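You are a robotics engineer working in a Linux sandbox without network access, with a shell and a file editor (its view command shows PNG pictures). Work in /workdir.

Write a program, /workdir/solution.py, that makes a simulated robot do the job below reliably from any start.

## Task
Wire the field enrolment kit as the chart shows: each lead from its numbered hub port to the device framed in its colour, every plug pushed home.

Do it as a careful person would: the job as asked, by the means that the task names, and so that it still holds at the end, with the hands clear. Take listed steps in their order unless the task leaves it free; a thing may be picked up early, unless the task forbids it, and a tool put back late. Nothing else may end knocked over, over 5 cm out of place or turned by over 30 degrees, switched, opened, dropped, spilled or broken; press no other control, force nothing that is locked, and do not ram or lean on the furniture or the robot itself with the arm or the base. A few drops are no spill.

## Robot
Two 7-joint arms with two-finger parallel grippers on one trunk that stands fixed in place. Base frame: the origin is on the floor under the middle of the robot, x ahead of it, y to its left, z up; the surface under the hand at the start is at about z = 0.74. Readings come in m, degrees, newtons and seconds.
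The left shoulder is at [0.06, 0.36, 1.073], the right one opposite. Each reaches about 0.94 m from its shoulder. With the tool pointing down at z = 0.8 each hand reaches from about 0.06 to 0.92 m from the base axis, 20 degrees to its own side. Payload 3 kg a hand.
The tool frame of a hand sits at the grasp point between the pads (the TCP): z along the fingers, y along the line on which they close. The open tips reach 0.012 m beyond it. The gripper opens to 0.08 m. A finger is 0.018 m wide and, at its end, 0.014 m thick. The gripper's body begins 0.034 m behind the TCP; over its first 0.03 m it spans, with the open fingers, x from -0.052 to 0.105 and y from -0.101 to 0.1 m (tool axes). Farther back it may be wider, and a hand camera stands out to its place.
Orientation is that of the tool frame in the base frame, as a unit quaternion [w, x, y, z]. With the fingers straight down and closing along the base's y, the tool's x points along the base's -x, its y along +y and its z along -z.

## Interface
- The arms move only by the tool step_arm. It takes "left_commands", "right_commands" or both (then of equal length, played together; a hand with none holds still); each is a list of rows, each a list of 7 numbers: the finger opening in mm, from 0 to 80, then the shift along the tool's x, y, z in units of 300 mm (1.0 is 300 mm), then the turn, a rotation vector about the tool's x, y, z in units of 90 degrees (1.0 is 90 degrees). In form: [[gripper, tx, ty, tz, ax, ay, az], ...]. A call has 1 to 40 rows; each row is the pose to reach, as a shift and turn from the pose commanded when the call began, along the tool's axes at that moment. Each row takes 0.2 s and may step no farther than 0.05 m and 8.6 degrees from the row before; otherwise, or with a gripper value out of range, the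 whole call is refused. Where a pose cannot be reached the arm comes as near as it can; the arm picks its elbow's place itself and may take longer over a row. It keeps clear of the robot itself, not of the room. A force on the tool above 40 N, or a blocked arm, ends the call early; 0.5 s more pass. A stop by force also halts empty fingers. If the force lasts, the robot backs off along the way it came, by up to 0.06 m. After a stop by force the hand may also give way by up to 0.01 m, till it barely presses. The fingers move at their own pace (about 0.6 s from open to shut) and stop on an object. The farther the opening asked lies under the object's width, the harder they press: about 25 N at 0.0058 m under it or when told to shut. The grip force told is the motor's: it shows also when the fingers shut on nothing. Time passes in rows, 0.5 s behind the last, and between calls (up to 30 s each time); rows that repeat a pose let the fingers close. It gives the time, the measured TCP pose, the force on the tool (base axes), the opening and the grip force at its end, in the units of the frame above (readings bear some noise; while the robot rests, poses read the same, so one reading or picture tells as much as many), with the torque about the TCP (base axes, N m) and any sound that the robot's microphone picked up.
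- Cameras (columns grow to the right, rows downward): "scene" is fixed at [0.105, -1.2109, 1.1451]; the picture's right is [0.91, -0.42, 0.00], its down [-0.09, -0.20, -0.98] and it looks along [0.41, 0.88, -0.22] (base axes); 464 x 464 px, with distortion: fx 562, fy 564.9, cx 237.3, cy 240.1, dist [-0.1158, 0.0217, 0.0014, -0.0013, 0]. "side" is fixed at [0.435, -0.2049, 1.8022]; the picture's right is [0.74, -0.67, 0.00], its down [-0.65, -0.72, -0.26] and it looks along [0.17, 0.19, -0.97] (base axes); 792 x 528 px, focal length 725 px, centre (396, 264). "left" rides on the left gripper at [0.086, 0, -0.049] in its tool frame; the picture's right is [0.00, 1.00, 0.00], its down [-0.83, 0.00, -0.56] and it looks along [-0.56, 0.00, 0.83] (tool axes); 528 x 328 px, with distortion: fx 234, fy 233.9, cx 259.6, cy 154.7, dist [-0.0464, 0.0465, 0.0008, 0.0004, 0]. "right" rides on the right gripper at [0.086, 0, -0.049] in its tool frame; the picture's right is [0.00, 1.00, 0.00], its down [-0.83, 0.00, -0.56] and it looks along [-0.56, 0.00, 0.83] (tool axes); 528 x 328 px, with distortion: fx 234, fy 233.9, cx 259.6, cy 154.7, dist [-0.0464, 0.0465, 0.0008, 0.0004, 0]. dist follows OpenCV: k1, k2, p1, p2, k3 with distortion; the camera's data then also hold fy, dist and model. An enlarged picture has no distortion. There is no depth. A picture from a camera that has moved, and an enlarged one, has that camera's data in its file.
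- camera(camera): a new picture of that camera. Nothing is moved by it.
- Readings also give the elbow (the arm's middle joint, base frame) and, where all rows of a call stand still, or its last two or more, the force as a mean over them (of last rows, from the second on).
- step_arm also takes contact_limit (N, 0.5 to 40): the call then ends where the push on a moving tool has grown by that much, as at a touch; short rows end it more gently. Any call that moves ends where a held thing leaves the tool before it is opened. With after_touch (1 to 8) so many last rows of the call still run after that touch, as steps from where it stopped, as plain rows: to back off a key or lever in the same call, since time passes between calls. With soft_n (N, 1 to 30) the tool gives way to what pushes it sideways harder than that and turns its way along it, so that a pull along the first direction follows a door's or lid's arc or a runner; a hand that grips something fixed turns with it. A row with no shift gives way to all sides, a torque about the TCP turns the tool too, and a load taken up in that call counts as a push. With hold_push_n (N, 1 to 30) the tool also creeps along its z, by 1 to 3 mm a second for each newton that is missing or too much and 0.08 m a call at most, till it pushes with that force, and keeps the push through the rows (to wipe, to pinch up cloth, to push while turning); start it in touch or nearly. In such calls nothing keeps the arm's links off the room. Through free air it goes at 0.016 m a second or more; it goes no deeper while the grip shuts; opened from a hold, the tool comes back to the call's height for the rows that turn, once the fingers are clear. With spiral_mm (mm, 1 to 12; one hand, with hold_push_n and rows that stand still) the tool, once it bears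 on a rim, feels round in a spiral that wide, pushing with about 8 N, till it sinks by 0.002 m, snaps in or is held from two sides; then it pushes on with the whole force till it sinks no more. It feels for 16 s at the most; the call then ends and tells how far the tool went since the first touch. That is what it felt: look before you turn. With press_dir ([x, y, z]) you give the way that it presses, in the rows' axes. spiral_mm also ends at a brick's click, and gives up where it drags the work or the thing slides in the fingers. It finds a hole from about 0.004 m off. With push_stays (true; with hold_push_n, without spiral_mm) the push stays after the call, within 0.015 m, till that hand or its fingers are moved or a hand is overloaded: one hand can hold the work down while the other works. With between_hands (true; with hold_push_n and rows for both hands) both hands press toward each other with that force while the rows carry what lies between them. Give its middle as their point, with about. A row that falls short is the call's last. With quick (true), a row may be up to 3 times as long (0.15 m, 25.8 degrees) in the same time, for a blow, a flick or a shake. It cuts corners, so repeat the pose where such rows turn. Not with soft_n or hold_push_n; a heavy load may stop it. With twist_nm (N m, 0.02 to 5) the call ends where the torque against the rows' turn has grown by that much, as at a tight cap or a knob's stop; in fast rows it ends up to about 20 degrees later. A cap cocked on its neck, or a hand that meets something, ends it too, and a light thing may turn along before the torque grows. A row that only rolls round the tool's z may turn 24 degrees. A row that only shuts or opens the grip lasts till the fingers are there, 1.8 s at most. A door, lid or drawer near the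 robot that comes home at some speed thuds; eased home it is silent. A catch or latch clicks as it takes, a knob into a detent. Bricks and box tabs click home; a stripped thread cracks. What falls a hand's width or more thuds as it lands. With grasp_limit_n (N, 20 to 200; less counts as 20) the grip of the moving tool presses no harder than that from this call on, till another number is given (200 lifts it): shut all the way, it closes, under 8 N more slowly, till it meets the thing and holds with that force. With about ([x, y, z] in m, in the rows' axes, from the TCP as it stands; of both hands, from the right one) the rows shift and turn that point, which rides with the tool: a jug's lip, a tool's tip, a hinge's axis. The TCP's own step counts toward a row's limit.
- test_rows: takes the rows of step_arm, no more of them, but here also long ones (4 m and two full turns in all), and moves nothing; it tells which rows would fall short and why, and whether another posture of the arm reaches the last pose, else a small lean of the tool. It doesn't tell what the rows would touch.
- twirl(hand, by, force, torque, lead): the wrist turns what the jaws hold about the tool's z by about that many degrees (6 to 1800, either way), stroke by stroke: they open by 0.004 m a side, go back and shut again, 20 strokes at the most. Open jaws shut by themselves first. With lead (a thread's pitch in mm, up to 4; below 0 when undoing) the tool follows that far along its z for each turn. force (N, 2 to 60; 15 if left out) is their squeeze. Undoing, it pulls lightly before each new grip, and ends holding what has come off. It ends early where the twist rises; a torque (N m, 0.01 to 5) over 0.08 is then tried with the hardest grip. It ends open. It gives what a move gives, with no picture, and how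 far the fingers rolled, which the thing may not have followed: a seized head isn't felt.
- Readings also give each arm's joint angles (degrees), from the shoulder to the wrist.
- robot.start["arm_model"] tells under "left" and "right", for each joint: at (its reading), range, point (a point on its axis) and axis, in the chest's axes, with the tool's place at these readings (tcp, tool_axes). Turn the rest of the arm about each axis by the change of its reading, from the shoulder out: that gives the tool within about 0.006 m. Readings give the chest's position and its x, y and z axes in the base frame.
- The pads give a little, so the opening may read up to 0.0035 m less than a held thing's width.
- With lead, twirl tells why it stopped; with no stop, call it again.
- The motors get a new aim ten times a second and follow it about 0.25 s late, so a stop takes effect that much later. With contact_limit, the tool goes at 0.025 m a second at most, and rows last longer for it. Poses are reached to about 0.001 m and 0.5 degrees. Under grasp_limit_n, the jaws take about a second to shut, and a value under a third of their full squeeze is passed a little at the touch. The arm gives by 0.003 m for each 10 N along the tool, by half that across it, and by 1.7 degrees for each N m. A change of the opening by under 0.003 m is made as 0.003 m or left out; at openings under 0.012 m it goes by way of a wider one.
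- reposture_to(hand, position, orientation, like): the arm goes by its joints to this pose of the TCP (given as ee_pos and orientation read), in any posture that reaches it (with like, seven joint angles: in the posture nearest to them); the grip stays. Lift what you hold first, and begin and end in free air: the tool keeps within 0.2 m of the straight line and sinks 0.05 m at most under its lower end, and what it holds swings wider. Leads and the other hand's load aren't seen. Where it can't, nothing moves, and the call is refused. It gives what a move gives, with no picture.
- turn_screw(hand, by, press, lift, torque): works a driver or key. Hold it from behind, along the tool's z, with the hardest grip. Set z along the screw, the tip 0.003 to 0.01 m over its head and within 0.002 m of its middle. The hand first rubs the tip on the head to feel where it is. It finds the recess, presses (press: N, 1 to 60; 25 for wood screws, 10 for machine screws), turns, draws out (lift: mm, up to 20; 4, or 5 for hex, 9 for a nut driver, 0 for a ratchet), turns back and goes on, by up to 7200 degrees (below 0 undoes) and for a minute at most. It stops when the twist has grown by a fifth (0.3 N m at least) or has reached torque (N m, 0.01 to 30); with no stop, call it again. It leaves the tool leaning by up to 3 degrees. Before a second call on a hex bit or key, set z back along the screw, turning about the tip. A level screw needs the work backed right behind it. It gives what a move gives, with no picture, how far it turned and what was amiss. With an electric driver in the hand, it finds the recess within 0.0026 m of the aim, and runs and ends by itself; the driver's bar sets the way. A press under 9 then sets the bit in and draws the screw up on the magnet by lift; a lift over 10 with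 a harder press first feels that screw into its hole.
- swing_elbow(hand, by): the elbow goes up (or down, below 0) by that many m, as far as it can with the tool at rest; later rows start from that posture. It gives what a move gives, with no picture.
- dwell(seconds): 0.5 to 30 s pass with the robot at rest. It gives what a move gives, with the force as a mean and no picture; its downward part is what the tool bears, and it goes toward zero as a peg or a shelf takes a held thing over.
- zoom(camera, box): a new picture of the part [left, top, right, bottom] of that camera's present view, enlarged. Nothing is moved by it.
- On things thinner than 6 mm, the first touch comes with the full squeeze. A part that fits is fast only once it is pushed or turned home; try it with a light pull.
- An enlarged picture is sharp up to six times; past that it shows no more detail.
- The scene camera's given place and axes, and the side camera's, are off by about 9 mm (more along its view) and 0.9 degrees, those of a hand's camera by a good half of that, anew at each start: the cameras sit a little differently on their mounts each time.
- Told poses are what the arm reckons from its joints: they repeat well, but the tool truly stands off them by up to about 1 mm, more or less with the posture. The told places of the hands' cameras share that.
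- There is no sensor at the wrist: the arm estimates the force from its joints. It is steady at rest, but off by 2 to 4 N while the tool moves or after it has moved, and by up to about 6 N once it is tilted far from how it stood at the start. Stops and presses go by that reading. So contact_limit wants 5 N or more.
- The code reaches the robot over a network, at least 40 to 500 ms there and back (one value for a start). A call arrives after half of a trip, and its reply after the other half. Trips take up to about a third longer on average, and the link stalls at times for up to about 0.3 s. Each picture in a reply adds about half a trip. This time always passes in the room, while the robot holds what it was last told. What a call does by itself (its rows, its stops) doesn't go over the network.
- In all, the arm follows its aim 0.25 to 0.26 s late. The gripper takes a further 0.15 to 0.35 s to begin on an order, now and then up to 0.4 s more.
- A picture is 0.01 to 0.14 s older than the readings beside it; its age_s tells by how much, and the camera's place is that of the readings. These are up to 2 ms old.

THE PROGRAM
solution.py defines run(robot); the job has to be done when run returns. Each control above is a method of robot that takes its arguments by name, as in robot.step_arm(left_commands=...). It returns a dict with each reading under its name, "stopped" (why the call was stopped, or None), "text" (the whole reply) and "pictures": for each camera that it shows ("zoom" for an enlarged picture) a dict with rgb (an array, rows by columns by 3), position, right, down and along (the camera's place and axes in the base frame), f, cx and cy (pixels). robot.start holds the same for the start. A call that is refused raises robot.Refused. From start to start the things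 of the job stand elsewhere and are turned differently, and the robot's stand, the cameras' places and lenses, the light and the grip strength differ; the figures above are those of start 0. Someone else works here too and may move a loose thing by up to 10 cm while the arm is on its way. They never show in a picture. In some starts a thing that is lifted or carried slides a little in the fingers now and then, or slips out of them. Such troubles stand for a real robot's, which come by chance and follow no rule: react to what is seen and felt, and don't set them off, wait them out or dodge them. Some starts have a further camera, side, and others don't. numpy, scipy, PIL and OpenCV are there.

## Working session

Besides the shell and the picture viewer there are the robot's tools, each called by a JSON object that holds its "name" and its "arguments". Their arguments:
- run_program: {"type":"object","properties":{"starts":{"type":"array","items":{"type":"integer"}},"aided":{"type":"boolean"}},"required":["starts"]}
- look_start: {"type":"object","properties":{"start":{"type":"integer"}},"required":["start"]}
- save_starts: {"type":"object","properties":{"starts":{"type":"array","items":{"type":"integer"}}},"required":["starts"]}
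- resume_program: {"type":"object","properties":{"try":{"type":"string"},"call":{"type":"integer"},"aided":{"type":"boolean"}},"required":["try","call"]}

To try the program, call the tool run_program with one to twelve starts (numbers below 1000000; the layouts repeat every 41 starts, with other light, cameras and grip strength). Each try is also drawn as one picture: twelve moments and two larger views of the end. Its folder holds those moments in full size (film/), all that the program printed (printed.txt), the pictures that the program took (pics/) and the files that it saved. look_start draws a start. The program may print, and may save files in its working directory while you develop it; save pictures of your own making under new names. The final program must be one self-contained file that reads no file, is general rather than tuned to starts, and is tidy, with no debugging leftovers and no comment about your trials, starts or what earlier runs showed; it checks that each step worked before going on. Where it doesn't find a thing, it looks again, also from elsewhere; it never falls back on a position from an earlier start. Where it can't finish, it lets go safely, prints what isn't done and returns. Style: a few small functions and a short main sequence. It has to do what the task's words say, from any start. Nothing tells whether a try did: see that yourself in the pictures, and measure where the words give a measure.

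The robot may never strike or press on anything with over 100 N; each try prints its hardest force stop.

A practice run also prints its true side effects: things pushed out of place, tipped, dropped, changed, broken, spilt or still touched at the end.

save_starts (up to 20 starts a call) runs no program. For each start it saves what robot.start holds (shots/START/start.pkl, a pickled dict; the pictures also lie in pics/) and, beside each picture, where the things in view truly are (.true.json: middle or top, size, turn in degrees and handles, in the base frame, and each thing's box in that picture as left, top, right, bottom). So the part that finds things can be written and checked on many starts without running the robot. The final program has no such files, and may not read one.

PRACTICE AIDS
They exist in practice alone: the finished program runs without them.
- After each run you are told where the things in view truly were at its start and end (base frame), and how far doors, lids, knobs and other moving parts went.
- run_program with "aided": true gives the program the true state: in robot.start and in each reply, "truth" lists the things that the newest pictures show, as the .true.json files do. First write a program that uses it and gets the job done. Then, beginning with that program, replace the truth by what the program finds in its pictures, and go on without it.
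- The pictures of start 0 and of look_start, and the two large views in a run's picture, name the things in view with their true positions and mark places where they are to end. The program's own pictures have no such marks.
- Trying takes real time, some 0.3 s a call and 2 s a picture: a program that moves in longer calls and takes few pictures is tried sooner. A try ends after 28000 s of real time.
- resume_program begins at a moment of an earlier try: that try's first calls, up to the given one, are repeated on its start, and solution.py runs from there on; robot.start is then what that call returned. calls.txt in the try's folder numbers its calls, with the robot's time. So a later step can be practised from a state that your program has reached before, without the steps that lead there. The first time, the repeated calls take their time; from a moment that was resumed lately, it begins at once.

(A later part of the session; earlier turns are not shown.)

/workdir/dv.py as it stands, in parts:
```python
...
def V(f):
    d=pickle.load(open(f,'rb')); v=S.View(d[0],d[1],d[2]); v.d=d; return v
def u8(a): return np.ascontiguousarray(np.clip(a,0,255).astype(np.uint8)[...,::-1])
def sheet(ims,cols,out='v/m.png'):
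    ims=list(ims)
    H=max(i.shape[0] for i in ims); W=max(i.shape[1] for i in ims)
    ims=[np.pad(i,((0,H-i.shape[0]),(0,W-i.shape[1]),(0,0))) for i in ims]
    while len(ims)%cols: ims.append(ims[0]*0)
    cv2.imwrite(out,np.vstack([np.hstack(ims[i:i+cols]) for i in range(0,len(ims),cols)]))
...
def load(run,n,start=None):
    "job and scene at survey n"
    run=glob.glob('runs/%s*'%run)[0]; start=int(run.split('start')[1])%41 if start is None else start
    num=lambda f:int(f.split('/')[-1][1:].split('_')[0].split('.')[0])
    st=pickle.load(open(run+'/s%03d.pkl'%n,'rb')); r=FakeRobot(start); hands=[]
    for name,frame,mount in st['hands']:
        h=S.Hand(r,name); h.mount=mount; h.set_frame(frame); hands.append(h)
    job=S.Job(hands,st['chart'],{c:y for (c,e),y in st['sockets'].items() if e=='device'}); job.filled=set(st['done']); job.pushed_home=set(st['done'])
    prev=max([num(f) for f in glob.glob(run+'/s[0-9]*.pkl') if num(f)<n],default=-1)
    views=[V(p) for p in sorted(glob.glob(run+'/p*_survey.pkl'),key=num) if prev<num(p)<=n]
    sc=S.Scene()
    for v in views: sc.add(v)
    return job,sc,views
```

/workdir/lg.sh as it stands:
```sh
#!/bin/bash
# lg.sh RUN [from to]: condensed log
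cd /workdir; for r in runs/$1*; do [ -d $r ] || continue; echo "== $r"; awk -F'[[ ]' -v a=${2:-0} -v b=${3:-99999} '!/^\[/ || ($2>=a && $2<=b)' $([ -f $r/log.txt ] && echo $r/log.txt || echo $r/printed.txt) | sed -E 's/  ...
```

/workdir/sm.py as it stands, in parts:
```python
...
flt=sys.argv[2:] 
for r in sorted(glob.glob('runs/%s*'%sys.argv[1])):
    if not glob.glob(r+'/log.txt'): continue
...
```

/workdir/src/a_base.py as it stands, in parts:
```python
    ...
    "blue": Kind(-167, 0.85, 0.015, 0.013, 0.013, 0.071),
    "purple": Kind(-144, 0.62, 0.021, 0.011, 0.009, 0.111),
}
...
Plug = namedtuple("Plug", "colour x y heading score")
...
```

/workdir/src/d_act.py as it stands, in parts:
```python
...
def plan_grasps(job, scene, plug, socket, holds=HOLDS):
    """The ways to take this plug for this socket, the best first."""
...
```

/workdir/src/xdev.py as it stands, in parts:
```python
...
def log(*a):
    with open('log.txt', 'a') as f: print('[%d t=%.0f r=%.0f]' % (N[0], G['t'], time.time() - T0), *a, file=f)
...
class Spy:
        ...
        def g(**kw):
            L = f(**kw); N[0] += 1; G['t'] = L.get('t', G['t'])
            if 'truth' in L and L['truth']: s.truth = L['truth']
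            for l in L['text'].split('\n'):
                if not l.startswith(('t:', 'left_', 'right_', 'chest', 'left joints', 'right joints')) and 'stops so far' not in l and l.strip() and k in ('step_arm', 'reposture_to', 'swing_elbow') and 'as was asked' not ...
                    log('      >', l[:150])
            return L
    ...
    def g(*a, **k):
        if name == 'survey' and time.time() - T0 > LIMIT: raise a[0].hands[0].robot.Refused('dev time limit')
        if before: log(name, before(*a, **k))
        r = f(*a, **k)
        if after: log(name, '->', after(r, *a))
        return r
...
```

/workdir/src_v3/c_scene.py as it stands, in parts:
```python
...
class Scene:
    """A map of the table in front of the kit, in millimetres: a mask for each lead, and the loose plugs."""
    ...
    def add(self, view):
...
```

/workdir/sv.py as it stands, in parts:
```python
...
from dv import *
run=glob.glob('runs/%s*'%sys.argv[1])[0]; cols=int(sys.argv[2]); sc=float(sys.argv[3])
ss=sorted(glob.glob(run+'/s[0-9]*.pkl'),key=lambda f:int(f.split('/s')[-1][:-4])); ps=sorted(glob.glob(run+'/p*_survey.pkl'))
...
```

```bash
cd /workdir && W=200 ./lg.sh 024_start13 271 300; W=200 ./lg.sh 024_start5 74 92;  W=200 ./lg.sh 024_start5 171 182; W=200 ./lg.sh 024_start5 575 612; W=200 ./lg.sh 024_start4
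```

```text
== runs/024_start13
[271 1404] survey -> 10: ora(-111 254 96 0.92) red(-200 266 72 0.89) yel(-102 -418 -68 0.96) blu(-131 -256 -52 0.99) pur(-256 -179 -74 1.00) ora(-259 -120 -94 0.74)
[271 1404] handle pur(-193 351 80 1.00) hub l (-193.7 345.4 14.8 80 14 0) b6 s0 c-0.02 
[273 1408] look_closely -> l (-192.9 346.7 14.8 81 14 0) b6 s0 c-0.02
[275 1410] l to (-192.9 346.7 14.8 81 14 0) at (-193.2 346.6 14.3 81 14 0.1) F [-2. -0. 2.] op 25.8 
[276 1412] l to (-193 346.7 14.6) at (-193.2 346.8 14.3 81 14 -0) F [-1. -1. 0.] op 19.3 
[278 1416] pick -> MISS
[282 1422] survey -> 10: 
[282 1422] handle pur(-190 352 77 1.00) hub l (-192.6 341.9 14.8 77 14 0) b10 s0 c0.08 
[284 1426] look_closely -> l (-191.4 343.2 14.8 80 14 0) b10 s0 c0.08
[286 1428] l to (-191.4 343.2 14.8 80 14 0) at (-191.6 343.4 14.8 80.1 13.9 0.1) F [-1. -2. -1.] op 26.3 
[287 1431] l to (-191.5 343.3 14.8) at (-191.5 343.4 14.7 80.1 14 0.1) F [-1. -2. -1.] op 19.3 
[289 1433] pick -> MISS
[293 1440] survey -> 10: 
[293 1440] handle pur(-190 351 79 1.00) hub l (-191 344.5 15.6 79 24 0) b7 s0 c0.09 
[295 1444] look_closely -> l (-189.5 345.8 15.6 80 24 0) b7 s0 c0.08
[297 1447] l to (-189.5 345.8 15.6 80 24 0) at (-188.9 345.3 16.3 80.2 24.1 -0.1) F [-2. -1. -2.] op 25.8 
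[298 1449] l to (-189.3 345.6 15.9) at (-189.1 345.3 16.2 79.6 24.2 -0.2) F [-1. -1. -1.] op 19.3 
[300 1452] pick -> MISS
== runs/024_start5
[74 209] survey -> 13: ora(-12 180 90 0.79) whi(-33 -314 -43 0.88) ora(-135 -347 -94 0.97)
[74 209] handle ora(-135 -347 -94 0.97) hub l (-134.8 -340 17.4 -94 24 4) b7 s0 c0.14 
[77 219] look_closely -> None
[82 233] survey -> 13: 
[82 233] handle ora(-135 -347 -93 0.98) hub l (-134.4 -336 17.4 -93 24 4) b11 s0 c0.19 
[85 241] look_closely -> None
[90 256] survey -> 13: 
[90 256] handle ora(-135 -347 -93 0.99) hub l (-134.5 -337.7 15.9 -93 32 -0) b9 s0 c0.25 
== runs/024_start5
[171 573] survey -> 11: whi(-31 -316 -35 0.88) yel(-143 -292 -97 0.96)
[171 573] handle red(-186 -199 -86 0.79) hub l (-186.8 -193 17.8 -86 14 -0) b6 s0 c0.23 
[174 581] look_closely -> None
[179 595] survey -> 11: 
[179 595] handle red(-187 -199 -86 0.78) hub l (-187.2 -192 18.6 -86 24 -0) b7 s0 c0.33 
[182 603] look_closely -> None
== runs/024_start5
[576 2218] look_closely -> r (-264.7 -63.6 20.5 -19 25 -0) b0 s90 c0.87
[578 2222] r to (-264.7 -63.6 20.5 -19 25 -0) at (-265.1 -64.2 21.4 -19.1 25.3 -0.1) F [1. 0. 3.] op 37.8 
[579 2225] r to (-264.9 -63.8 20.8) at (-265.1 -64.2 21.7 -19.2 25.4 -0.3) F [-1. -1. 4.] op 28.8 
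[579 2225] pick -> ok
[579 2225] lay_down pur(-258 -66 -109 0.99)
[579 2226] free_spot -> ('(-268.5 -155.5 21.7 40 25.4 0)', False)
[580 2266] r to (-268.5 -155.5 51.7 40 25.4 0) at (-268.4 -155.4 50.8 40.2 25.5 -0.1) F [-2. 2. -2.] op 28.8 
[581 2279] r to (-268.5 -155.4 21.7) at (-268.2 -155.2 21.7 40.1 25.5 0.1) F [-1. 2. -1.] op 28.8 STOP
[587 2294] survey -> 5: pur(-188 360 118 0.97) red(-241 -81 -96 0.89) pur(-253 -151 -78 0.99)
[587 2295] handle pur(-253 -151 -78 0.99) device r (-255.6 -139.9 17.5 -78 24 4) b11 s0 c0.20 
[590 2301] look_closely -> r (-254.8 -143.3 17.5 -77 24 4) b11 s0 c0.20
[592 2305] r to (-254.8 -143.3 17.5 -77 24 4) at (-255 -143.2 17.3 -76.9 24.1 3.9) F [ 1. 1. -1.] op 26.4 
[593 2309] r to (-254.9 -143.2 17.4) at (-254.8 -143.2 17.3 -76.9 24.1 3.9) F [ 1. 1. -2.] op 19.5 
[593 2309] pick -> ok
[593 2309] plug_in ('purple', 'device')
[595 2357] see_held -> lift 0.5 tilt 0
[597 2378] r to (-26 -437.3 51.3 0 24.1 0) at (-33.4 -438.1 51.3 -0.2 24.2 -0.1) F [-0. 2. -0.] op 19.5 STOP
[598 2382] r to (-28.5) at (-33.3 -437.8 51.2 -0.2 23.7 -0.3) F [-16. 2. 4.] op 19.5 
[599 2387] r to (-27.2) at (-33.2 -437.7 51.2 -0.2 23.5 -0.3) F [-19. 2. 4.] op 19.5 
[600 2390] r to (-25.9) at (-33.1 -437.9 50.8 -0.2 23.4 -0.3) F [-22. 1. 3.] op 19.5 
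[602 2398] see_held -> lift 0 tilt 3
[604 2415] r to (-26 -437.3 50.3 0 24.1 0) at (-30.9 -436.4 50.8 0.1 23.7 -0) F [-1. 0. -0.] op 19.5 STOP
[605 2454] > the right tool went since the first touch: [0.0071, -0.0007, 0.0018]
[605 2454] > heard: snap
[605 2454] > stopped in row 10 (right hand): it sank and bears again, or is held from two sides; the commanded pose is now the measured one
[605 2454] r to (-30.9 -436.4 50.8) at (-23.5 -437.1 52.5 -0 22 1.2) F [ 2. 1. -2.] op 19.2 STOP
[606 2455] r to (-23.5) at (-23.5 -437.1 52.5 -0 22 1.2) F [ 1. 1. -1.] op 19.2 
[608 2459] plug_in -> True
[612 2466] survey -> 4: pur(-200 58 102 0.73) red(-242 -88 -111 0.90)
[612 2466] handle ora(-134 -357 -68 0.98) hub l (-137.7 -348.3 15.9 -68 32 -0) b9 s0 c0.59 
== runs/024_start4
[11 17] calibrate -> ('left', True, array([ 0.7845, -0.0002, 0.7398, 0.0029]), array([-0.0057, 0.0037, 0.0096, 0.0505, -0.3617, 0.2451]))
[22 37] calibrate -> ('right', True, array([0.7843, 0.0003, 0.7401, 0.0098]), array([-0.0066, -0.001 , -0.0014, -0.3391, 0.0627, -0.0006]))
[24 41] read_chart -> ['red', 'orange', 'white', 'green', 'yellow', 'purple', 'blue']
[42 81] find_devices -> None
[43 83] DONE None
```

```bash
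cd /workdir && sed -i 's/"purple": Kind(-144, 0.62, 0.021/"purple": Kind(-144, 0.62, 0.020/' src/a_base.py && ./b.sh && python3 sm.py 024 NOLOOK | grep -v pur | awk '/==/ {print $2; n=0; next} {if (n++<9) print}' | cut -c1-90; cat > t_look.py <<'E'
from dv import *
import re,sys
ims=[]
for a in sys.argv[1:]:
    run,n=a.split(':'); n=int(n)
    l=[l for l in open('runs/%s/log.txt'%run) if l.startswith('[%d '%n) and 'handle' in l][0]
    m=re.search(r'handle (\w+)\((\S+) (\S+) (\S+) \S+\) (\w+)',l); col=[c for c in S.KINDS if c.startswith(m[1])][0]
    plug=S.Plug(col,float(m[2])/1e3,float(m[3])/1e3,float(m[4]),1)
    job,sc0,views=load(run,n)
    f=sorted((int(p.split('/p')[-1].split('_')[0]),p) for p in glob.glob('runs/%s/p*_look_closely.pkl'%run)); f=[p for k,p in f if n<k<n+8]
    print(a,l.strip()[l.index('handle'):])
    if not f: print('   no picture'); continue
    v=V(f[0]); sc=S.Scene((max(plug.x - 0.14, -0.37), min(plug.x + 0.14, -0.002)), (plug.y - 0.14, plug.y + 0.14)).add(v)
    print('   ',['%s %.0f %.0f %.0f %.2f'%(p.colour,p.x*1e3,p.y*1e3,p.heading,p.score) for p in sc.plugs])
    seen=[e for e in sc.plugs if e.colour==col and np.hypot(e.x-plug.x,e.y-plug.y)<.02]
    if seen: print('   ',[(g.hand.name,g.back,g.spin,round(float(g.cost),2)) for g in S.plan_grasps(job,sc,seen[0],(col,m[5]))[:5]])
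    im=u8(v.rgb[::-1,::-1]); cv2.putText(im,a,(3,14),0,.5,(0,255,255),1); ims.append(im)
sheet(ims,3)
E
python3 t_look.py 024_start5:74 024_start5:171 024_start13:213 024_start3:432 024_start3:442
```

```text
runs/024_start1
   178 ora(-104 -293 -82) hub r b6 s0 c0.02  NOLOOK
   198 ora(-104 -293 -82) hub r b7 s0 c0.08  NOLOOK
   207 ora(-103 -293 -80) hub r b10 s0 c0.08  NOLOOK
   219 ora(-103 -293 -81) hub r b11 s0 c0.13  NOLOOK
   231 ora(-103 -293 -81) hub r b9 s0 c0.23  NOLOOK
   243 ora(-103 -293 -80) hub r b6 s0 c0.37  NOLOOK
   801 ora(-102 -9 -86) dev l b10 s0 c0.73  NOLOOK
   839 ora(-138 70 -136) dev l b7 s0 c0.08  NOLOOK
   846 ora(-125 -41 -90) hub l b7 s0 c0.56  NOLOOK
runs/024_start10
   135 ora(-136 -184 -99) hub l b6 s0 c0.39  NOLOOK
   145 ora(-135 -181 -99) hub l b7 s0 c0.87  NOLOOK
   155 ora(-136 -184 -98) hub l b6 s0 c0.71  NOLOOK
   167 ora(-135 -183 -100) hub l b7 s0 c1.16  NOLOOK
   177 ora(-135 -184 -97) hub l b10 s0 c1.22  NOLOOK
   189 ora(-135 -184 -102) hub l b9 s0 c0.99  NOLOOK
   245 red(-186 -273 -86) hub l b6 s0 c0.20  NOLOOK
   256 red(-185 -273 -84) hub r b6 s0 c0.29  NOLOOK
   644 blu(-146 -398 -116) dev r b6 s0 c0.03  NOLOOK
runs/024_start11
   151 blu(-158 10 -152) hub l b-9 s180 c1.58  NOLOOK
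   280 gre(-288 -288 -90) hub l b6 s0 c-0.05  reach NOLOOK
   290 gre(-288 -288 -90) hub l b10 s0 c0.05  reach NOLOOK
   298 gre(-288 -288 -93) hub l b7 s0 c0.05  reach NOLOOK
   308 gre(-288 -288 -93) hub l b11 s0 c0.10  reach NOLOOK
   318 gre(-288 -288 -93) hub l b9 s0 c0.21  reach NOLOOK
   328 gre(-288 -288 -93) hub l b6 s0 c0.30  reach NOLOOK
runs/024_start13
   213 ora(-235 -261 -88) hub r b6 s0 c-0.00  NOLOOK
   221 ora(-236 -261 -87) hub l b7 s0 c0.05  NOLOOK
runs/024_start16
   140 ora(-103 -301 -78) hub r b6 s0 c0.20  NOLOOK
   146 ora(-102 -301 -78) hub r b7 s0 c0.48  NOLOOK
   152 ora(-103 -300 -79) hub r b6 s0 c0.65  NOLOOK
   158 ora(-102 -301 -76) hub r b9 s0 c0.70  NOLOOK
   164 ora(-103 -300 -77) hub r b7 s0 c0.95  NOLOOK
   170 ora(-102 -301 -76) hub r b6 s0 c0.85  NOLOOK
   516 ora(-113 -284 -74) hub r b10 s0 c0.33  NOLOOK
   522 ora(-113 -284 -73) hub r b11 s0 c0.40  NOLOOK
   528 ora(-113 -284 -73) hub r b10 s0 c0.70  NOLOOK
runs/024_start25
runs/024_start28
   168 ora(-109 -249 -88) hub r b6 s0 c-0.02  NOLOOK
   174 ora(-108 -248 -88) hub r b10 s0 c0.08  NOLOOK
   180 ora(-108 -249 -88) hub r b7 s0 c0.08  NOLOOK
   186 ora(-108 -248 -87) hub r b11 s0 c0.13  NOLOOK
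   192 ora(-108 -248 -88) hub r b9 s0 c0.23  NOLOOK
   198 ora(-108 -248 -88) hub r b6 s0 c0.33  NOLOOK
   244 red(-185 -273 -89) hub r b6 s0 c-0.02  NOLOOK
   250 red(-186 -273 -90) hub r b7 s0 c0.10  NOLOOK
   256 red(-186 -273 -90) hub r b10 s0 c0.12  NOLOOK
runs/024_start3
   432 whi(-42 -265 -59) dev r b0 s90 c1.04  NOLOOK
   442 blu(-20 -265 -49) dev r b92 s0 c4.26 ASIDE NOLOOK
   454 whi(-43 -265 -59) dev r b0 s90 c1.39  NOLOOK
   464 whi(-43 -265 -59) dev r b0 s90 c1.74  NOLOOK
   474 blu(-20 -265 -49) dev l b92 s0 c4.18 ASIDE NOLOOK
   484 whi(-42 -265 -60) dev r b0 s90 c1.99  NOLOOK
   494 whi(-42 -265 -60) dev r b0 s90 c2.34  NOLOOK
runs/024_start37
   51 blu(-109 -197 -92) dev r b44 s180 c2.80 ASIDE NOLOOK
   57 blu(-109 -197 -93) dev r b60 s180 c2.79 ASIDE NOLOOK
   75 blu(-108 -194 -94) dev r b76 s180 c2.89 ASIDE NOLOOK
   93 blu(-107 -194 -92) dev r b60 s0 c2.95 ASIDE NOLOOK
   113 blu(-107 -194 -91) dev l b60 s0 c2.99 ASIDE NOLOOK
   133 blu(-108 -194 -94) dev l b76 s0 c3.06 ASIDE NOLOOK
   141 blu(-109 -197 -93) dev r b76 s0 c3.01 ASIDE NOLOOK
   161 blu(-108 -194 -94) dev r b92 s180 c3.00 ASIDE NOLOOK
   179 blu(-108 -194 -93) dev r b60 s180 c3.23 ASIDE NOLOOK
runs/024_start39
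   162 ora(-154 -286 -90) hub l b6 s0 c-0.02  NOLOOK
   172 ora(-154 -286 -89) hub r b6 s0 c-0.01  NOLOOK
   178 ora(-154 -286 -90) hub l b7 s0 c0.07  NOLOOK
   186 ora(-154 -286 -89) hub l b10 s0 c0.08  NOLOOK
   196 ora(-154 -286 -89) hub r b10 s0 c0.09  NOLOOK
   467 blu(-114 -341 -100) dev r b6 s0 c0.07  NOLOOK
   473 blu(-114 -341 -100) dev r b10 s0 c0.15  NOLOOK
   479 blu(-114 -341 -100) dev r b7 s0 c0.17  NOLOOK
   485 blu(-114 -341 -100) dev r b11 s0 c0.22  NOLOOK
runs/024_start4
runs/024_start5
   74 ora(-135 -347 -94) hub l b7 s0 c0.14  NOLOOK
   82 ora(-135 -347 -93) hub l b11 s0 c0.19  NOLOOK
   90 ora(-135 -347 -93) hub l b9 s0 c0.25  NOLOOK
   100 ora(-135 -347 -93) hub l b7 s0 c0.49  NOLOOK
   108 ora(-135 -347 -93) hub l b11 s0 c0.54  NOLOOK
   171 red(-186 -199 -86) hub l b6 s0 c0.23  NOLOOK
   179 red(-187 -199 -86) hub l b7 s0 c0.33  NOLOOK
   189 red(-187 -199 -86) hub l b10 s0 c0.34  NOLOOK
   197 red(-187 -199 -86) hub l b11 s0 c0.40  NOLOOK
024_start5:74 handle ora(-135 -347 -94 0.97) hub l (-134.8 -340.0 17.4 -94.0 24.0 4.0) b7 s0 c0.14
    ['white -33 -313 -46 0.95', 'green -239 -353 -96 0.90']
024_start5:171 handle red(-186 -199 -86 0.79) hub l (-186.8 -193.0 17.8 -86.0 14.0 -0.0) b6 s0 c0.23
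    ['purple -275 -271 -117 0.92', 'yellow -143 -291 -99 0.74']
024_start13:213 handle ora(-235 -261 -88 1.00) hub r (-235.5 -255.0 14.8 -88.0 14.0 -0.0) b6 s0 c-0.00
    ['green -296 -315 -97 0.98', 'red -195 -353 -87 0.89', 'yellow -109 -370 -77 0.85', 'orange -239 -240 -89 0.70', 'white -321 -276 89 0.61']Traceback (most recent call last):
  File "/workdir/t_look.py", line 9, in <module>
    job,sc0,views=load(run,n)
                  ~~~~^^^^^^^
  File "/workdir/dv.py", line 25, in load
    st=pickle.load(open(run+'/s%03d.pkl'%n,'rb')); r=FakeRobot(start); hands=[]
                   ~~~~^^^^^^^^^^^^^^^^^^^^^^^^^
FileNotFoundError: [Errno 2] No such file or directory: 'runs/024_start37/s432.pkl'
```

View /workdir/v/m.png

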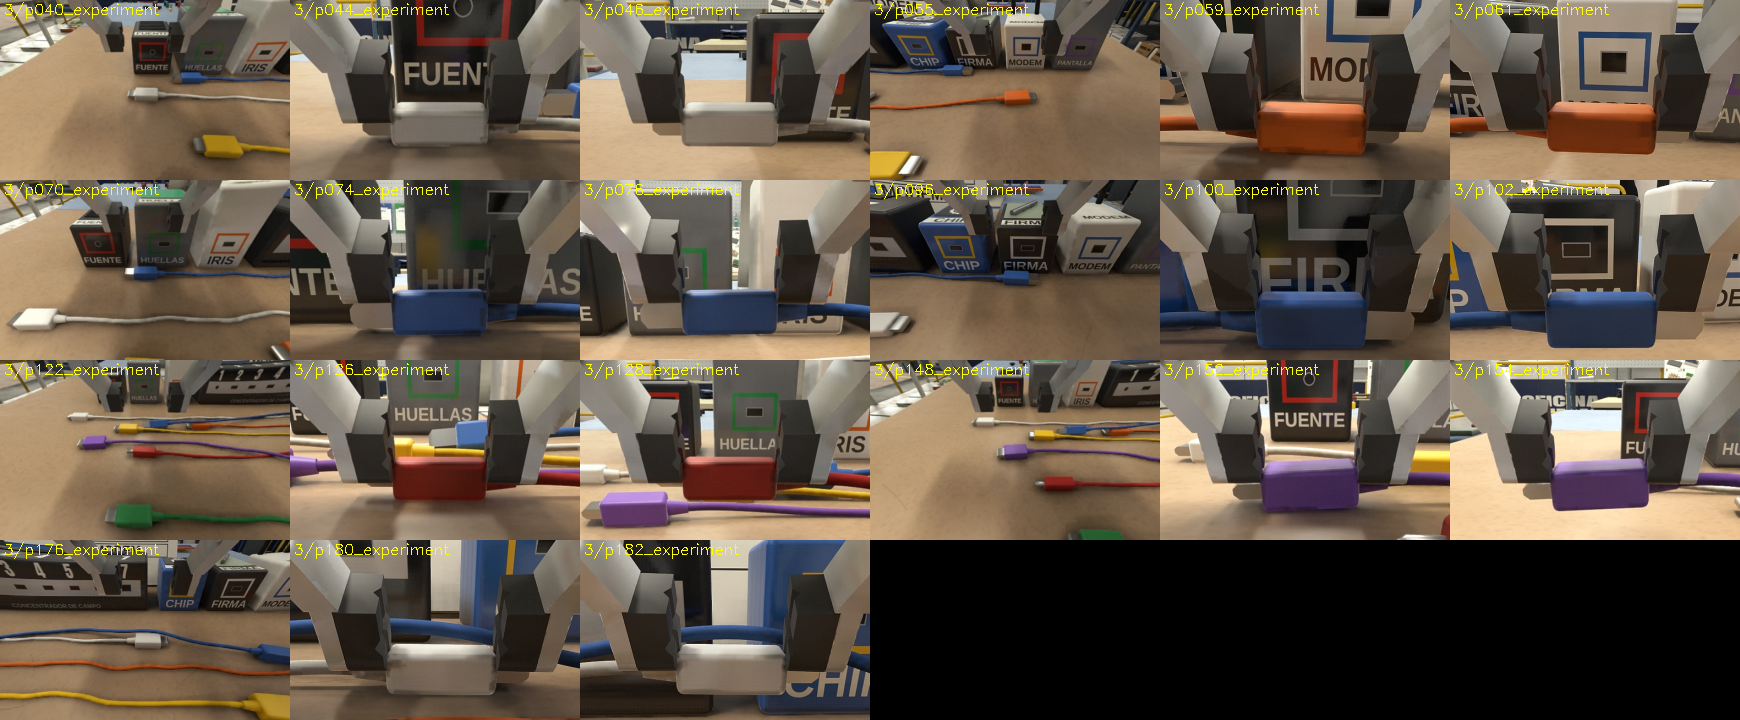

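```bash
cd /workdir && sed -i "s|run=glob.glob('runs/%s\*'%run)\[0\]; start|run=sorted(glob.glob('runs/%s*'%run))[0]; start|" dv.py && sed -i "s|run=glob.glob('runs/%s\*'%sys.argv\[1\])\[0\]|run=sorted(glob.glob('runs/%s*'%sys.argv[1]))[0]|" sv.py && sed -i "s|for r in sorted(glob.glob('runs/%s\*'%sys.argv\[1\])):|for r in sorted(glob.glob('runs/%s'%sys.argv[1]) or glob.glob('runs/%s*'%sys.argv[1])):|" sm.py && sed -i 's|for r in runs/\$1\*; do|for r in $([ -d runs/$1 ] \&\& echo runs/$1 \|\| ls -d runs/$1*); do|' lg.sh && python3 t_look.py 024_start5:74 024_start5:171 024_start13:213 024_start3:432 024_start1:178 024_start10:135 024_start10:644 024_start28:244 024_start39:467 024_start16:140 024_start37:51 024_start11:151
```

```text
024_start5:74 handle ora(-135 -347 -94 0.97) hub l (-134.8 -340.0 17.4 -94.0 24.0 4.0) b7 s0 c0.14
    ['white -33 -313 -46 0.95', 'green -239 -353 -96 0.90']
024_start5:171 handle red(-186 -199 -86 0.79) hub l (-186.8 -193.0 17.8 -86.0 14.0 -0.0) b6 s0 c0.23
    ['purple -275 -271 -117 0.92', 'yellow -143 -291 -99 0.74']
024_start13:213 handle ora(-235 -261 -88 1.00) hub r (-235.5 -255.0 14.8 -88.0 14.0 -0.0) b6 s0 c-0.00
    ['green -296 -315 -97 0.98', 'red -195 -353 -87 0.89', 'yellow -109 -370 -77 0.85', 'orange -239 -240 -89 0.70', 'white -321 -276 89 0.61']
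024_start3:432 handle whi(-42 -265 -59 0.96) device r (-53.9 -272.0 17.7 31.0 32.0 0.0) b0 s90 c1.04
    ['white -43 -261 -58 0.91', 'blue -19 -261 -50 0.84']
    [('right', 0.0, 90, 1.04)]
024_start1:178 handle ora(-104 -293 -82 0.98) hub r (-104.5 -287.1 16.6 -82.0 14.0 4.0) b6 s0 c0.02
    ['blue -81 -262 -36 0.97', 'purple -210 -259 -90 0.83', 'yellow -157 -236 102 0.79', 'white -40 -348 -106 0.75', 'red -134 -324 -91 0.64']
024_start10:135 handle ora(-136 -184 -99 0.69) hub l (-134.7 -178.4 17.8 -99.0 14.0 -0.0) b6 s0 c0.39
    ['purple -246 -296 -97 0.81', 'red -186 -272 81 0.77', 'yellow -153 -262 -91 0.73', 'green -271 -163 -101 0.71', 'white -19 -314 -58 0.70']
024_start10:644 handle blu(-146 -398 -116 1.00) device r (-143.0 -392.3 14.8 -116.0 14.0 -0.0) b6 s0 c0.03
    ['blue -146 -399 -116 1.00']
    [('right', 0.006, 0, 0.01), ('right', 0.006, 0, 0.06), ('right', 0.01, 0, 0.11), ('right', 0.0, 90, 0.87), ('right', 0.0, -90, 0.92)]
024_start28:244 handle red(-185 -273 -89 0.98) hub r (-185.4 -267.0 14.8 -89.0 14.0 -0.0) b6 s0 c-0.02
    ['orange -108 -249 -87 0.95', 'purple -261 -285 -96 0.94', 'blue -145 -244 -130 0.83', 'yellow -149 -211 -89 0.81', 'white -75 -398 -110 0.70', 'red -186 -256 -90 0.60']
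    [('right', 0.0, 90, 0.86), ('right', 0.0, 90, 0.96), ('right', 0.0, 90, 1.06), ('right', 0.044, 180, 1.39), ('right', 0.044, 0, 1.4)]
024_start39:467 handle blu(-114 -341 -100 0.87) device r (-113.3 -334.8 17.8 -100.0 14.0 -0.0) b6 s0 c0.07
    ['blue -116 -343 -102 0.78', 'orange -155 -286 -91 0.65']
    [('right', -0.009, 180, 1.21), ('right', 0.044, 180, 1.56), ('right', 0.003, 0, 2.56), ('right', 0.006, 0, 2.71), ('right', 0.006, 0, 2.75)]
024_start16:140 handle ora(-103 -301 -78 0.84) hub r (-103.9 -294.8 19.6 -78.0 14.0 4.0) b6 s0 c0.20
    ['yellow -177 -294 -95 0.96', 'blue -174 -333 -143 0.85', 'white -27 -371 -89 0.79']
024_start37:51 handle blu(-109 -197 -92 0.69) device r (-106.1 -153.1 14.3 87.2 14.0 0.0) b44 s180 c2.80 ASIDE
    ['yellow -154 -271 -90 0.99', 'orange -99 -171 -87 0.89']
024_start11:151 handle blu(-158 10 -152 0.96) hub l (-165.6 5.8 17.8 28.0 14.0 0.0) b-9 s180 c1.58
    ['blue -154 15 -157 0.81', 'orange -111 24 28 0.79', 'orange -55 57 145 0.64']
    [('left', 0.003, 180, 1.38), ('left', 0.0, 90, 1.88), ('left', -0.009, 180, 3.61)]
```

View /workdir/v/m.png

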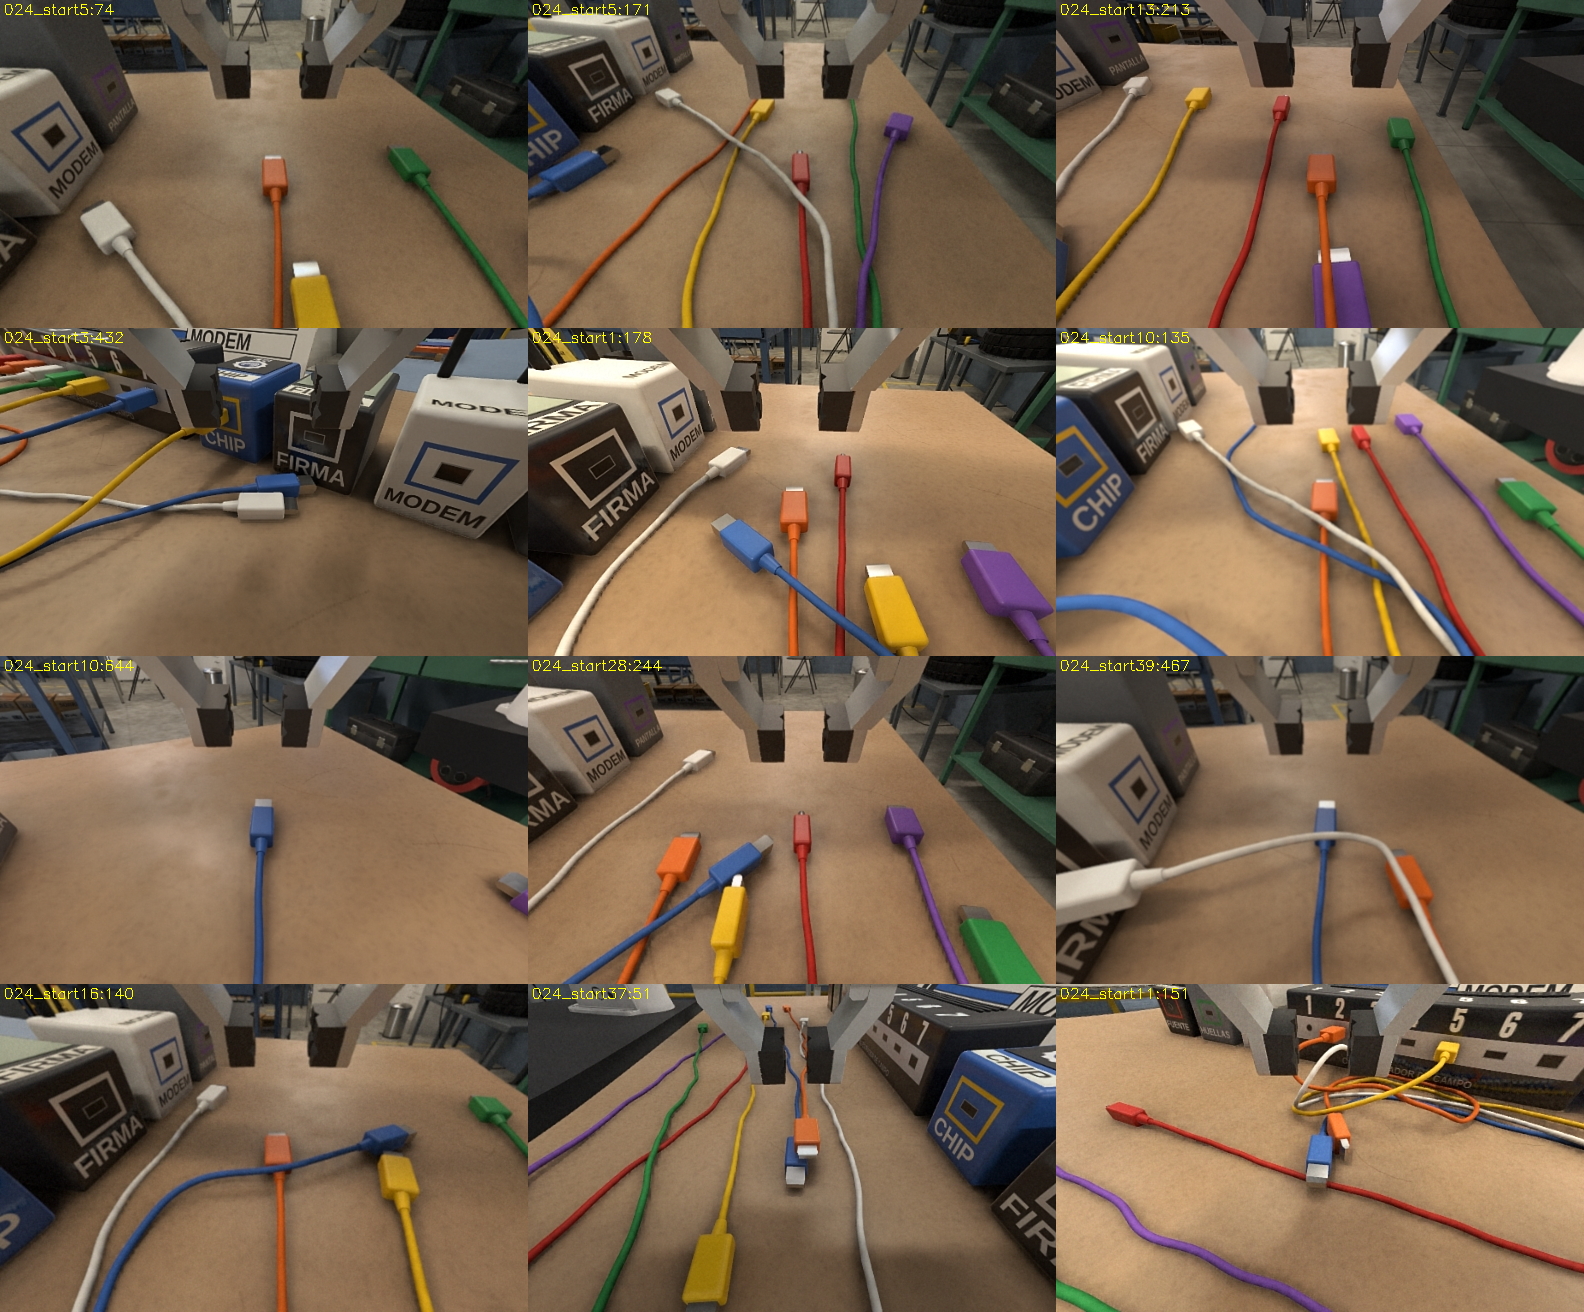

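```bash
cd /workdir && ls && wc -l src/*.py && cat src/a_base.py
```

```text
b.sh
base0.py
base1.py
cal0.pkl
cal0.py
col0.py
dv.py
kit0.pkl
kit0.py
lg.sh
lib0.py
mont.py
pics
pk.py
runs
shots
sm.py
solution.py
src
src_v1
src_v2
src_v3
st.sh
start0
sv.py
t_cover.py
t_held.py
t_hub.py
t_look.py
t_slide.py
tab.py
v
  197 src/a_base.py
  186 src/b_kit.py
  148 src/c_scene.py
  376 src/d_act.py
  130 src/e_plan.py
   25 src/exp1.py
   35 src/exp2.py
   30 src/exp3.py
    7 src/exp4.py
   18 src/exp5.py
   36 src/exp6.py
    1 src/m_rake.py
  103 src/xdev.py
    1 src/xstate.py
 1293 total
"""Wire the enrolment kit: each lead from its numbered hub port to the device framed in its colour.

Places are given in the kit's frame (m): x = 0 on the kit's face and negative in front of it,
y = 0 at the hub's middle port, z = 0 on the table. A hand's pose is (x, y, z, yaw, pitch, roll):
yaw 0 looks at the kit, and a positive pitch leans the hand back over the cord of a held plug.
"""
import contextlib
import copy
import itertools
from collections import namedtuple

import cv2
import numpy as np
from scipy import ndimage, optimize
from scipy.spatial.transform import Rotation

TABLE_Z = 0.74
PORT_Z = 0.04
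PORT_Y = 0.038 * np.arange(3, -4, -1)
CAMERA_AT = np.array([0.086, 0.0, -0.049])
CAMERA_ALONG = np.array([-0.56, 0.0, 0.83])
ELBOW_ON_TOP = [0, 10, 0, 120, 0, 60, 0]

# A lead's colour against the table's (hue, strength), its plugs' size and the height of its device.
Kind = namedtuple("Kind", "hue strength width height tip device")
KINDS = {
    "red": Kind(-29, 0.65, 0.012, 0.012, 0.010, 0.063),
    "orange": Kind(-5, 0.62, 0.017, 0.011, 0.009, 0.101),
    "yellow": Kind(30, 0.60, 0.017, 0.011, 0.009, 0.068),
    "green": Kind(120, 0.52, 0.017, 0.011, 0.009, 0.086),
    "white": Kind(180, 0.25, 0.017, 0.011, 0.009, 0.066),
    "blue": Kind(-167, 0.85, 0.015, 0.013, 0.013, 0.071),
    "purple": Kind(-144, 0.62, 0.020, 0.011, 0.009, 0.111),
}
HUB_HEIGHT = 0.076
HALF_BODY = 0.015
CORD_SPAN = 0.5
CORD_WIDTH = 0.005
MOST_ATTEMPTS = 18
Plug = namedtuple("Plug", "colour x y heading score")


# ---------------------------------------------------------------- geometry

def turn(axis, degrees):
    cos, sin = direction(degrees)
    return np.roll([[1.0, 0.0, 0.0], [0.0, cos, -sin], [0.0, sin, cos]], "xyz".index(axis), (0, 1))


def tool_axes(yaw, pitch, roll=0.0):
    return turn("z", yaw) @ turn("x", roll) @ turn("y", -pitch) @ np.diag([-1.0, 1.0, -1.0])


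def wrap(degrees):
    return (degrees + 180.0) % 360.0 - 180.0


def direction(degrees):
    return np.array([np.cos(np.radians(degrees)), np.sin(np.radians(degrees))])


def aim(target, yaw, pitch, distance):
    """The pose in which the hand's camera looks at a point from this distance."""
    return [*(target - tool_axes(yaw, pitch) @ (CAMERA_AT + distance * CAMERA_ALONG)), yaw, pitch, 0.0]


def mesh(xs, ys, zs):
    """The points of a plane or box, as an array that is indexed by those axes that have a length."""
    return np.stack(np.meshgrid(xs, ys, zs, indexing="ij"), -1).squeeze()


class View:
    """A picture and its camera, in the kit's frame."""

    def __init__(self, picture, frame, mount):
        self.picture = picture
        self.rgb = np.asarray(picture["rgb"], np.float32)
        axes = np.stack([picture[key] for key in ("right", "down", "along")], 1)
        to_kit = turn("z", -frame[3])
        self.origin = to_kit @ (picture["position"] + axes @ mount[:3] - frame[:3])
        self.axes = to_kit @ axes @ Rotation.from_rotvec(mount[3:], degrees=True).as_matrix()

    def project(self, points):
        picture, local = self.picture, (np.asarray(points) - self.origin) @ self.axes
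        depth = np.maximum(local[..., 2], 1e-3)
        x, y = np.clip(local[..., 0] / depth, -1.6, 1.6), np.clip(local[..., 1] / depth, -1.6, 1.6)
        if "dist" in picture:
            k1, k2, p1, p2, k3 = picture["dist"]
            r2 = x * x + y * y
            gain = 1 + r2 * (k1 + r2 * (k2 + r2 * k3))
            x, y = (x * gain + 2 * p1 * x * y + p2 * (r2 + 2 * x * x),
                    y * gain + 2 * p2 * x * y + p1 * (r2 + 2 * y * y))
        return np.stack([picture["cx"] + picture["f"] * x,
                         picture["cy"] + picture.get("fy", picture["f"]) * y], -1)

    def sample(self, points):
        """The colours seen at a grid of points; black outside the picture."""
        pixels = self.project(points).astype(np.float32).reshape(len(points), -1, 2)
        return cv2.remap(self.rgb, pixels, None, cv2.INTER_LINEAR).reshape(np.shape(points))


# ---------------------------------------------------------------- the hands

class Hand:
    """One arm, with its own estimate of the kit's frame and of its camera's mounting error."""

    def __init__(self, robot, name):
        self.robot, self.name, self.reply = robot, name, robot.start
        self.side = 1 if name == "left" else -1
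        self.shoulder = np.add(robot.start["chest position"], robot.start["arm_model"][name]["point"][0])
        self.frame = np.array([0.0, 0.0, TABLE_Z, 0.0])
        self.mount = np.zeros(6)
        self.grip = 80
        self.pose = np.zeros(6)
        self.pose = self.measured()
        self.snapped = False

    def reading(self, key):
        return np.array(self.reply[f"{self.name}_{key}"])

    def measured(self):
        to_kit = turn("z", -self.frame[3])
        axes = to_kit @ Rotation.from_quat(np.roll(self.reading("orientation"), -1)).as_matrix()
        yaw, roll, pitch = Rotation.from_matrix(axes @ tool_axes(0, 0)).as_euler("ZXY", degrees=True)
        place = to_kit @ (self.reading("ee_pos") - self.frame[:3])
        return np.array([*place, self.pose[3] + wrap(yaw - self.pose[3]), -pitch, roll])

    def force(self):
        return turn("z", -self.frame[3]) @ self.reading("ft_force")

    def set_frame(self, frame):
        self.frame = np.array(frame)
        self.pose = self.measured()

    def spare_reach(self, pose):
        """How much farther (m) the arm could stretch in this pose; negative if it is out of reach."""
        to_base = turn("z", self.frame[3])
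        along = to_base @ tool_axes(*pose[3:])[:, 2]
        span = self.frame[:3] + to_base @ pose[:3] - 0.207 * along - self.shoulder
        rise = span @ along
        yaw = self.side * (pose[3] + self.frame[3] - np.degrees(np.arctan2(span[1], span[0])))
        stretch = 0.712 - np.hypot(rise, np.linalg.norm(span - rise * along) - 0.088)
        return min(stretch, 0.002 * (124 - yaw), 0.002 * (160 + yaw))

    def rows(self, path):
        axes = tool_axes(*self.pose[3:])
        return [[float(self.grip), *((pose[:3] - self.pose[:3]) @ axes / 0.3).tolist(),
                 *(Rotation.from_matrix(axes.T @ tool_axes(*pose[3:])).as_rotvec(degrees=True) / 90).tolist()]
                for pose in path]

    def move(self, *waypoints, grip=None, step=0.045, hold=0, touching=False, **options):
        """Go through the waypoints (poses, or their first numbers). Returns False if the arm was stopped."""
        self.grip = self.grip if grip is None else grip
        path = [self.pose]
        for waypoint in waypoints:
            change = np.concatenate([waypoint, path[-1][len(waypoint):]]) - path[-1]
            count = int(max(np.linalg.norm(change[:3]) / step, np.linalg.norm(change[3:]) / 8) + 1)
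            path += [path[-1] + change * (k + 1) / count for k in range(count)]
        path = path[1:] + [path[-1]] * hold
        for first in range(0, len(path), 40):
            part = path[first:first + 40]
            self.reply = self.robot.step_arm(**{f"{self.name}_commands": self.rows(part)}, **options)
            self.snapped |= "snap" in self.reply["text"].partition("heard")[2]
            error = self.measured() - part[-1]
            lost = self.reply["stopped"] or (not touching and np.linalg.norm(error[:3]) > 0.004)
            self.pose = part[-1] + error * (1.0 if lost else 0.0 if touching else 0.4)
            if self.reply["stopped"]:
                return False
        return True

    def shift(self, dx=0.0, dy=0.0, dz=0.0, **options):
        return self.move(self.pose[:3] + [dx, dy, dz], **options)

    def look(self, box=None):
        """A picture from the hand's camera, enlarged if a box is given."""
        if box is None:
            picture = self.robot.camera(camera=self.name)["pictures"][self.name]
        else:
            picture = self.robot.zoom(camera=self.name, box=[int(edge) for edge in box])["pictures"]["zoom"]
        return View(picture, self.frame, self.mount)

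    def off_by(self, pose):
        return np.linalg.norm(self.measured()[:3] - pose[:3])

    def unwind(self):
        """Rise into free air and bring the arm's elbow back on top."""
        self.move([*self.pose[:2], max(self.pose[2], 0.15)], [min(self.pose[0], -0.2), self.pose[1], 0.27, 0, 0, 0])
        with contextlib.suppress(self.robot.Refused):
            self.reply = self.robot.reposture_to(hand=self.name, position=self.reading("ee_pos").tolist(),
                                                 orientation=self.reading("orientation").tolist(), like=ELBOW_ON_TOP)
        self.pose = self.measured()

    def park(self):
        place = turn("z", -self.frame[3]) @ (self.shoulder + [0.42, 0.34 * self.side, -0.1] - self.frame[:3])
        if np.linalg.norm(place - self.pose[:3]) > 0.02:
            self.move([*self.pose[:2], max(self.pose[2], 0.15)], [*place, 0, 0, 0])
```

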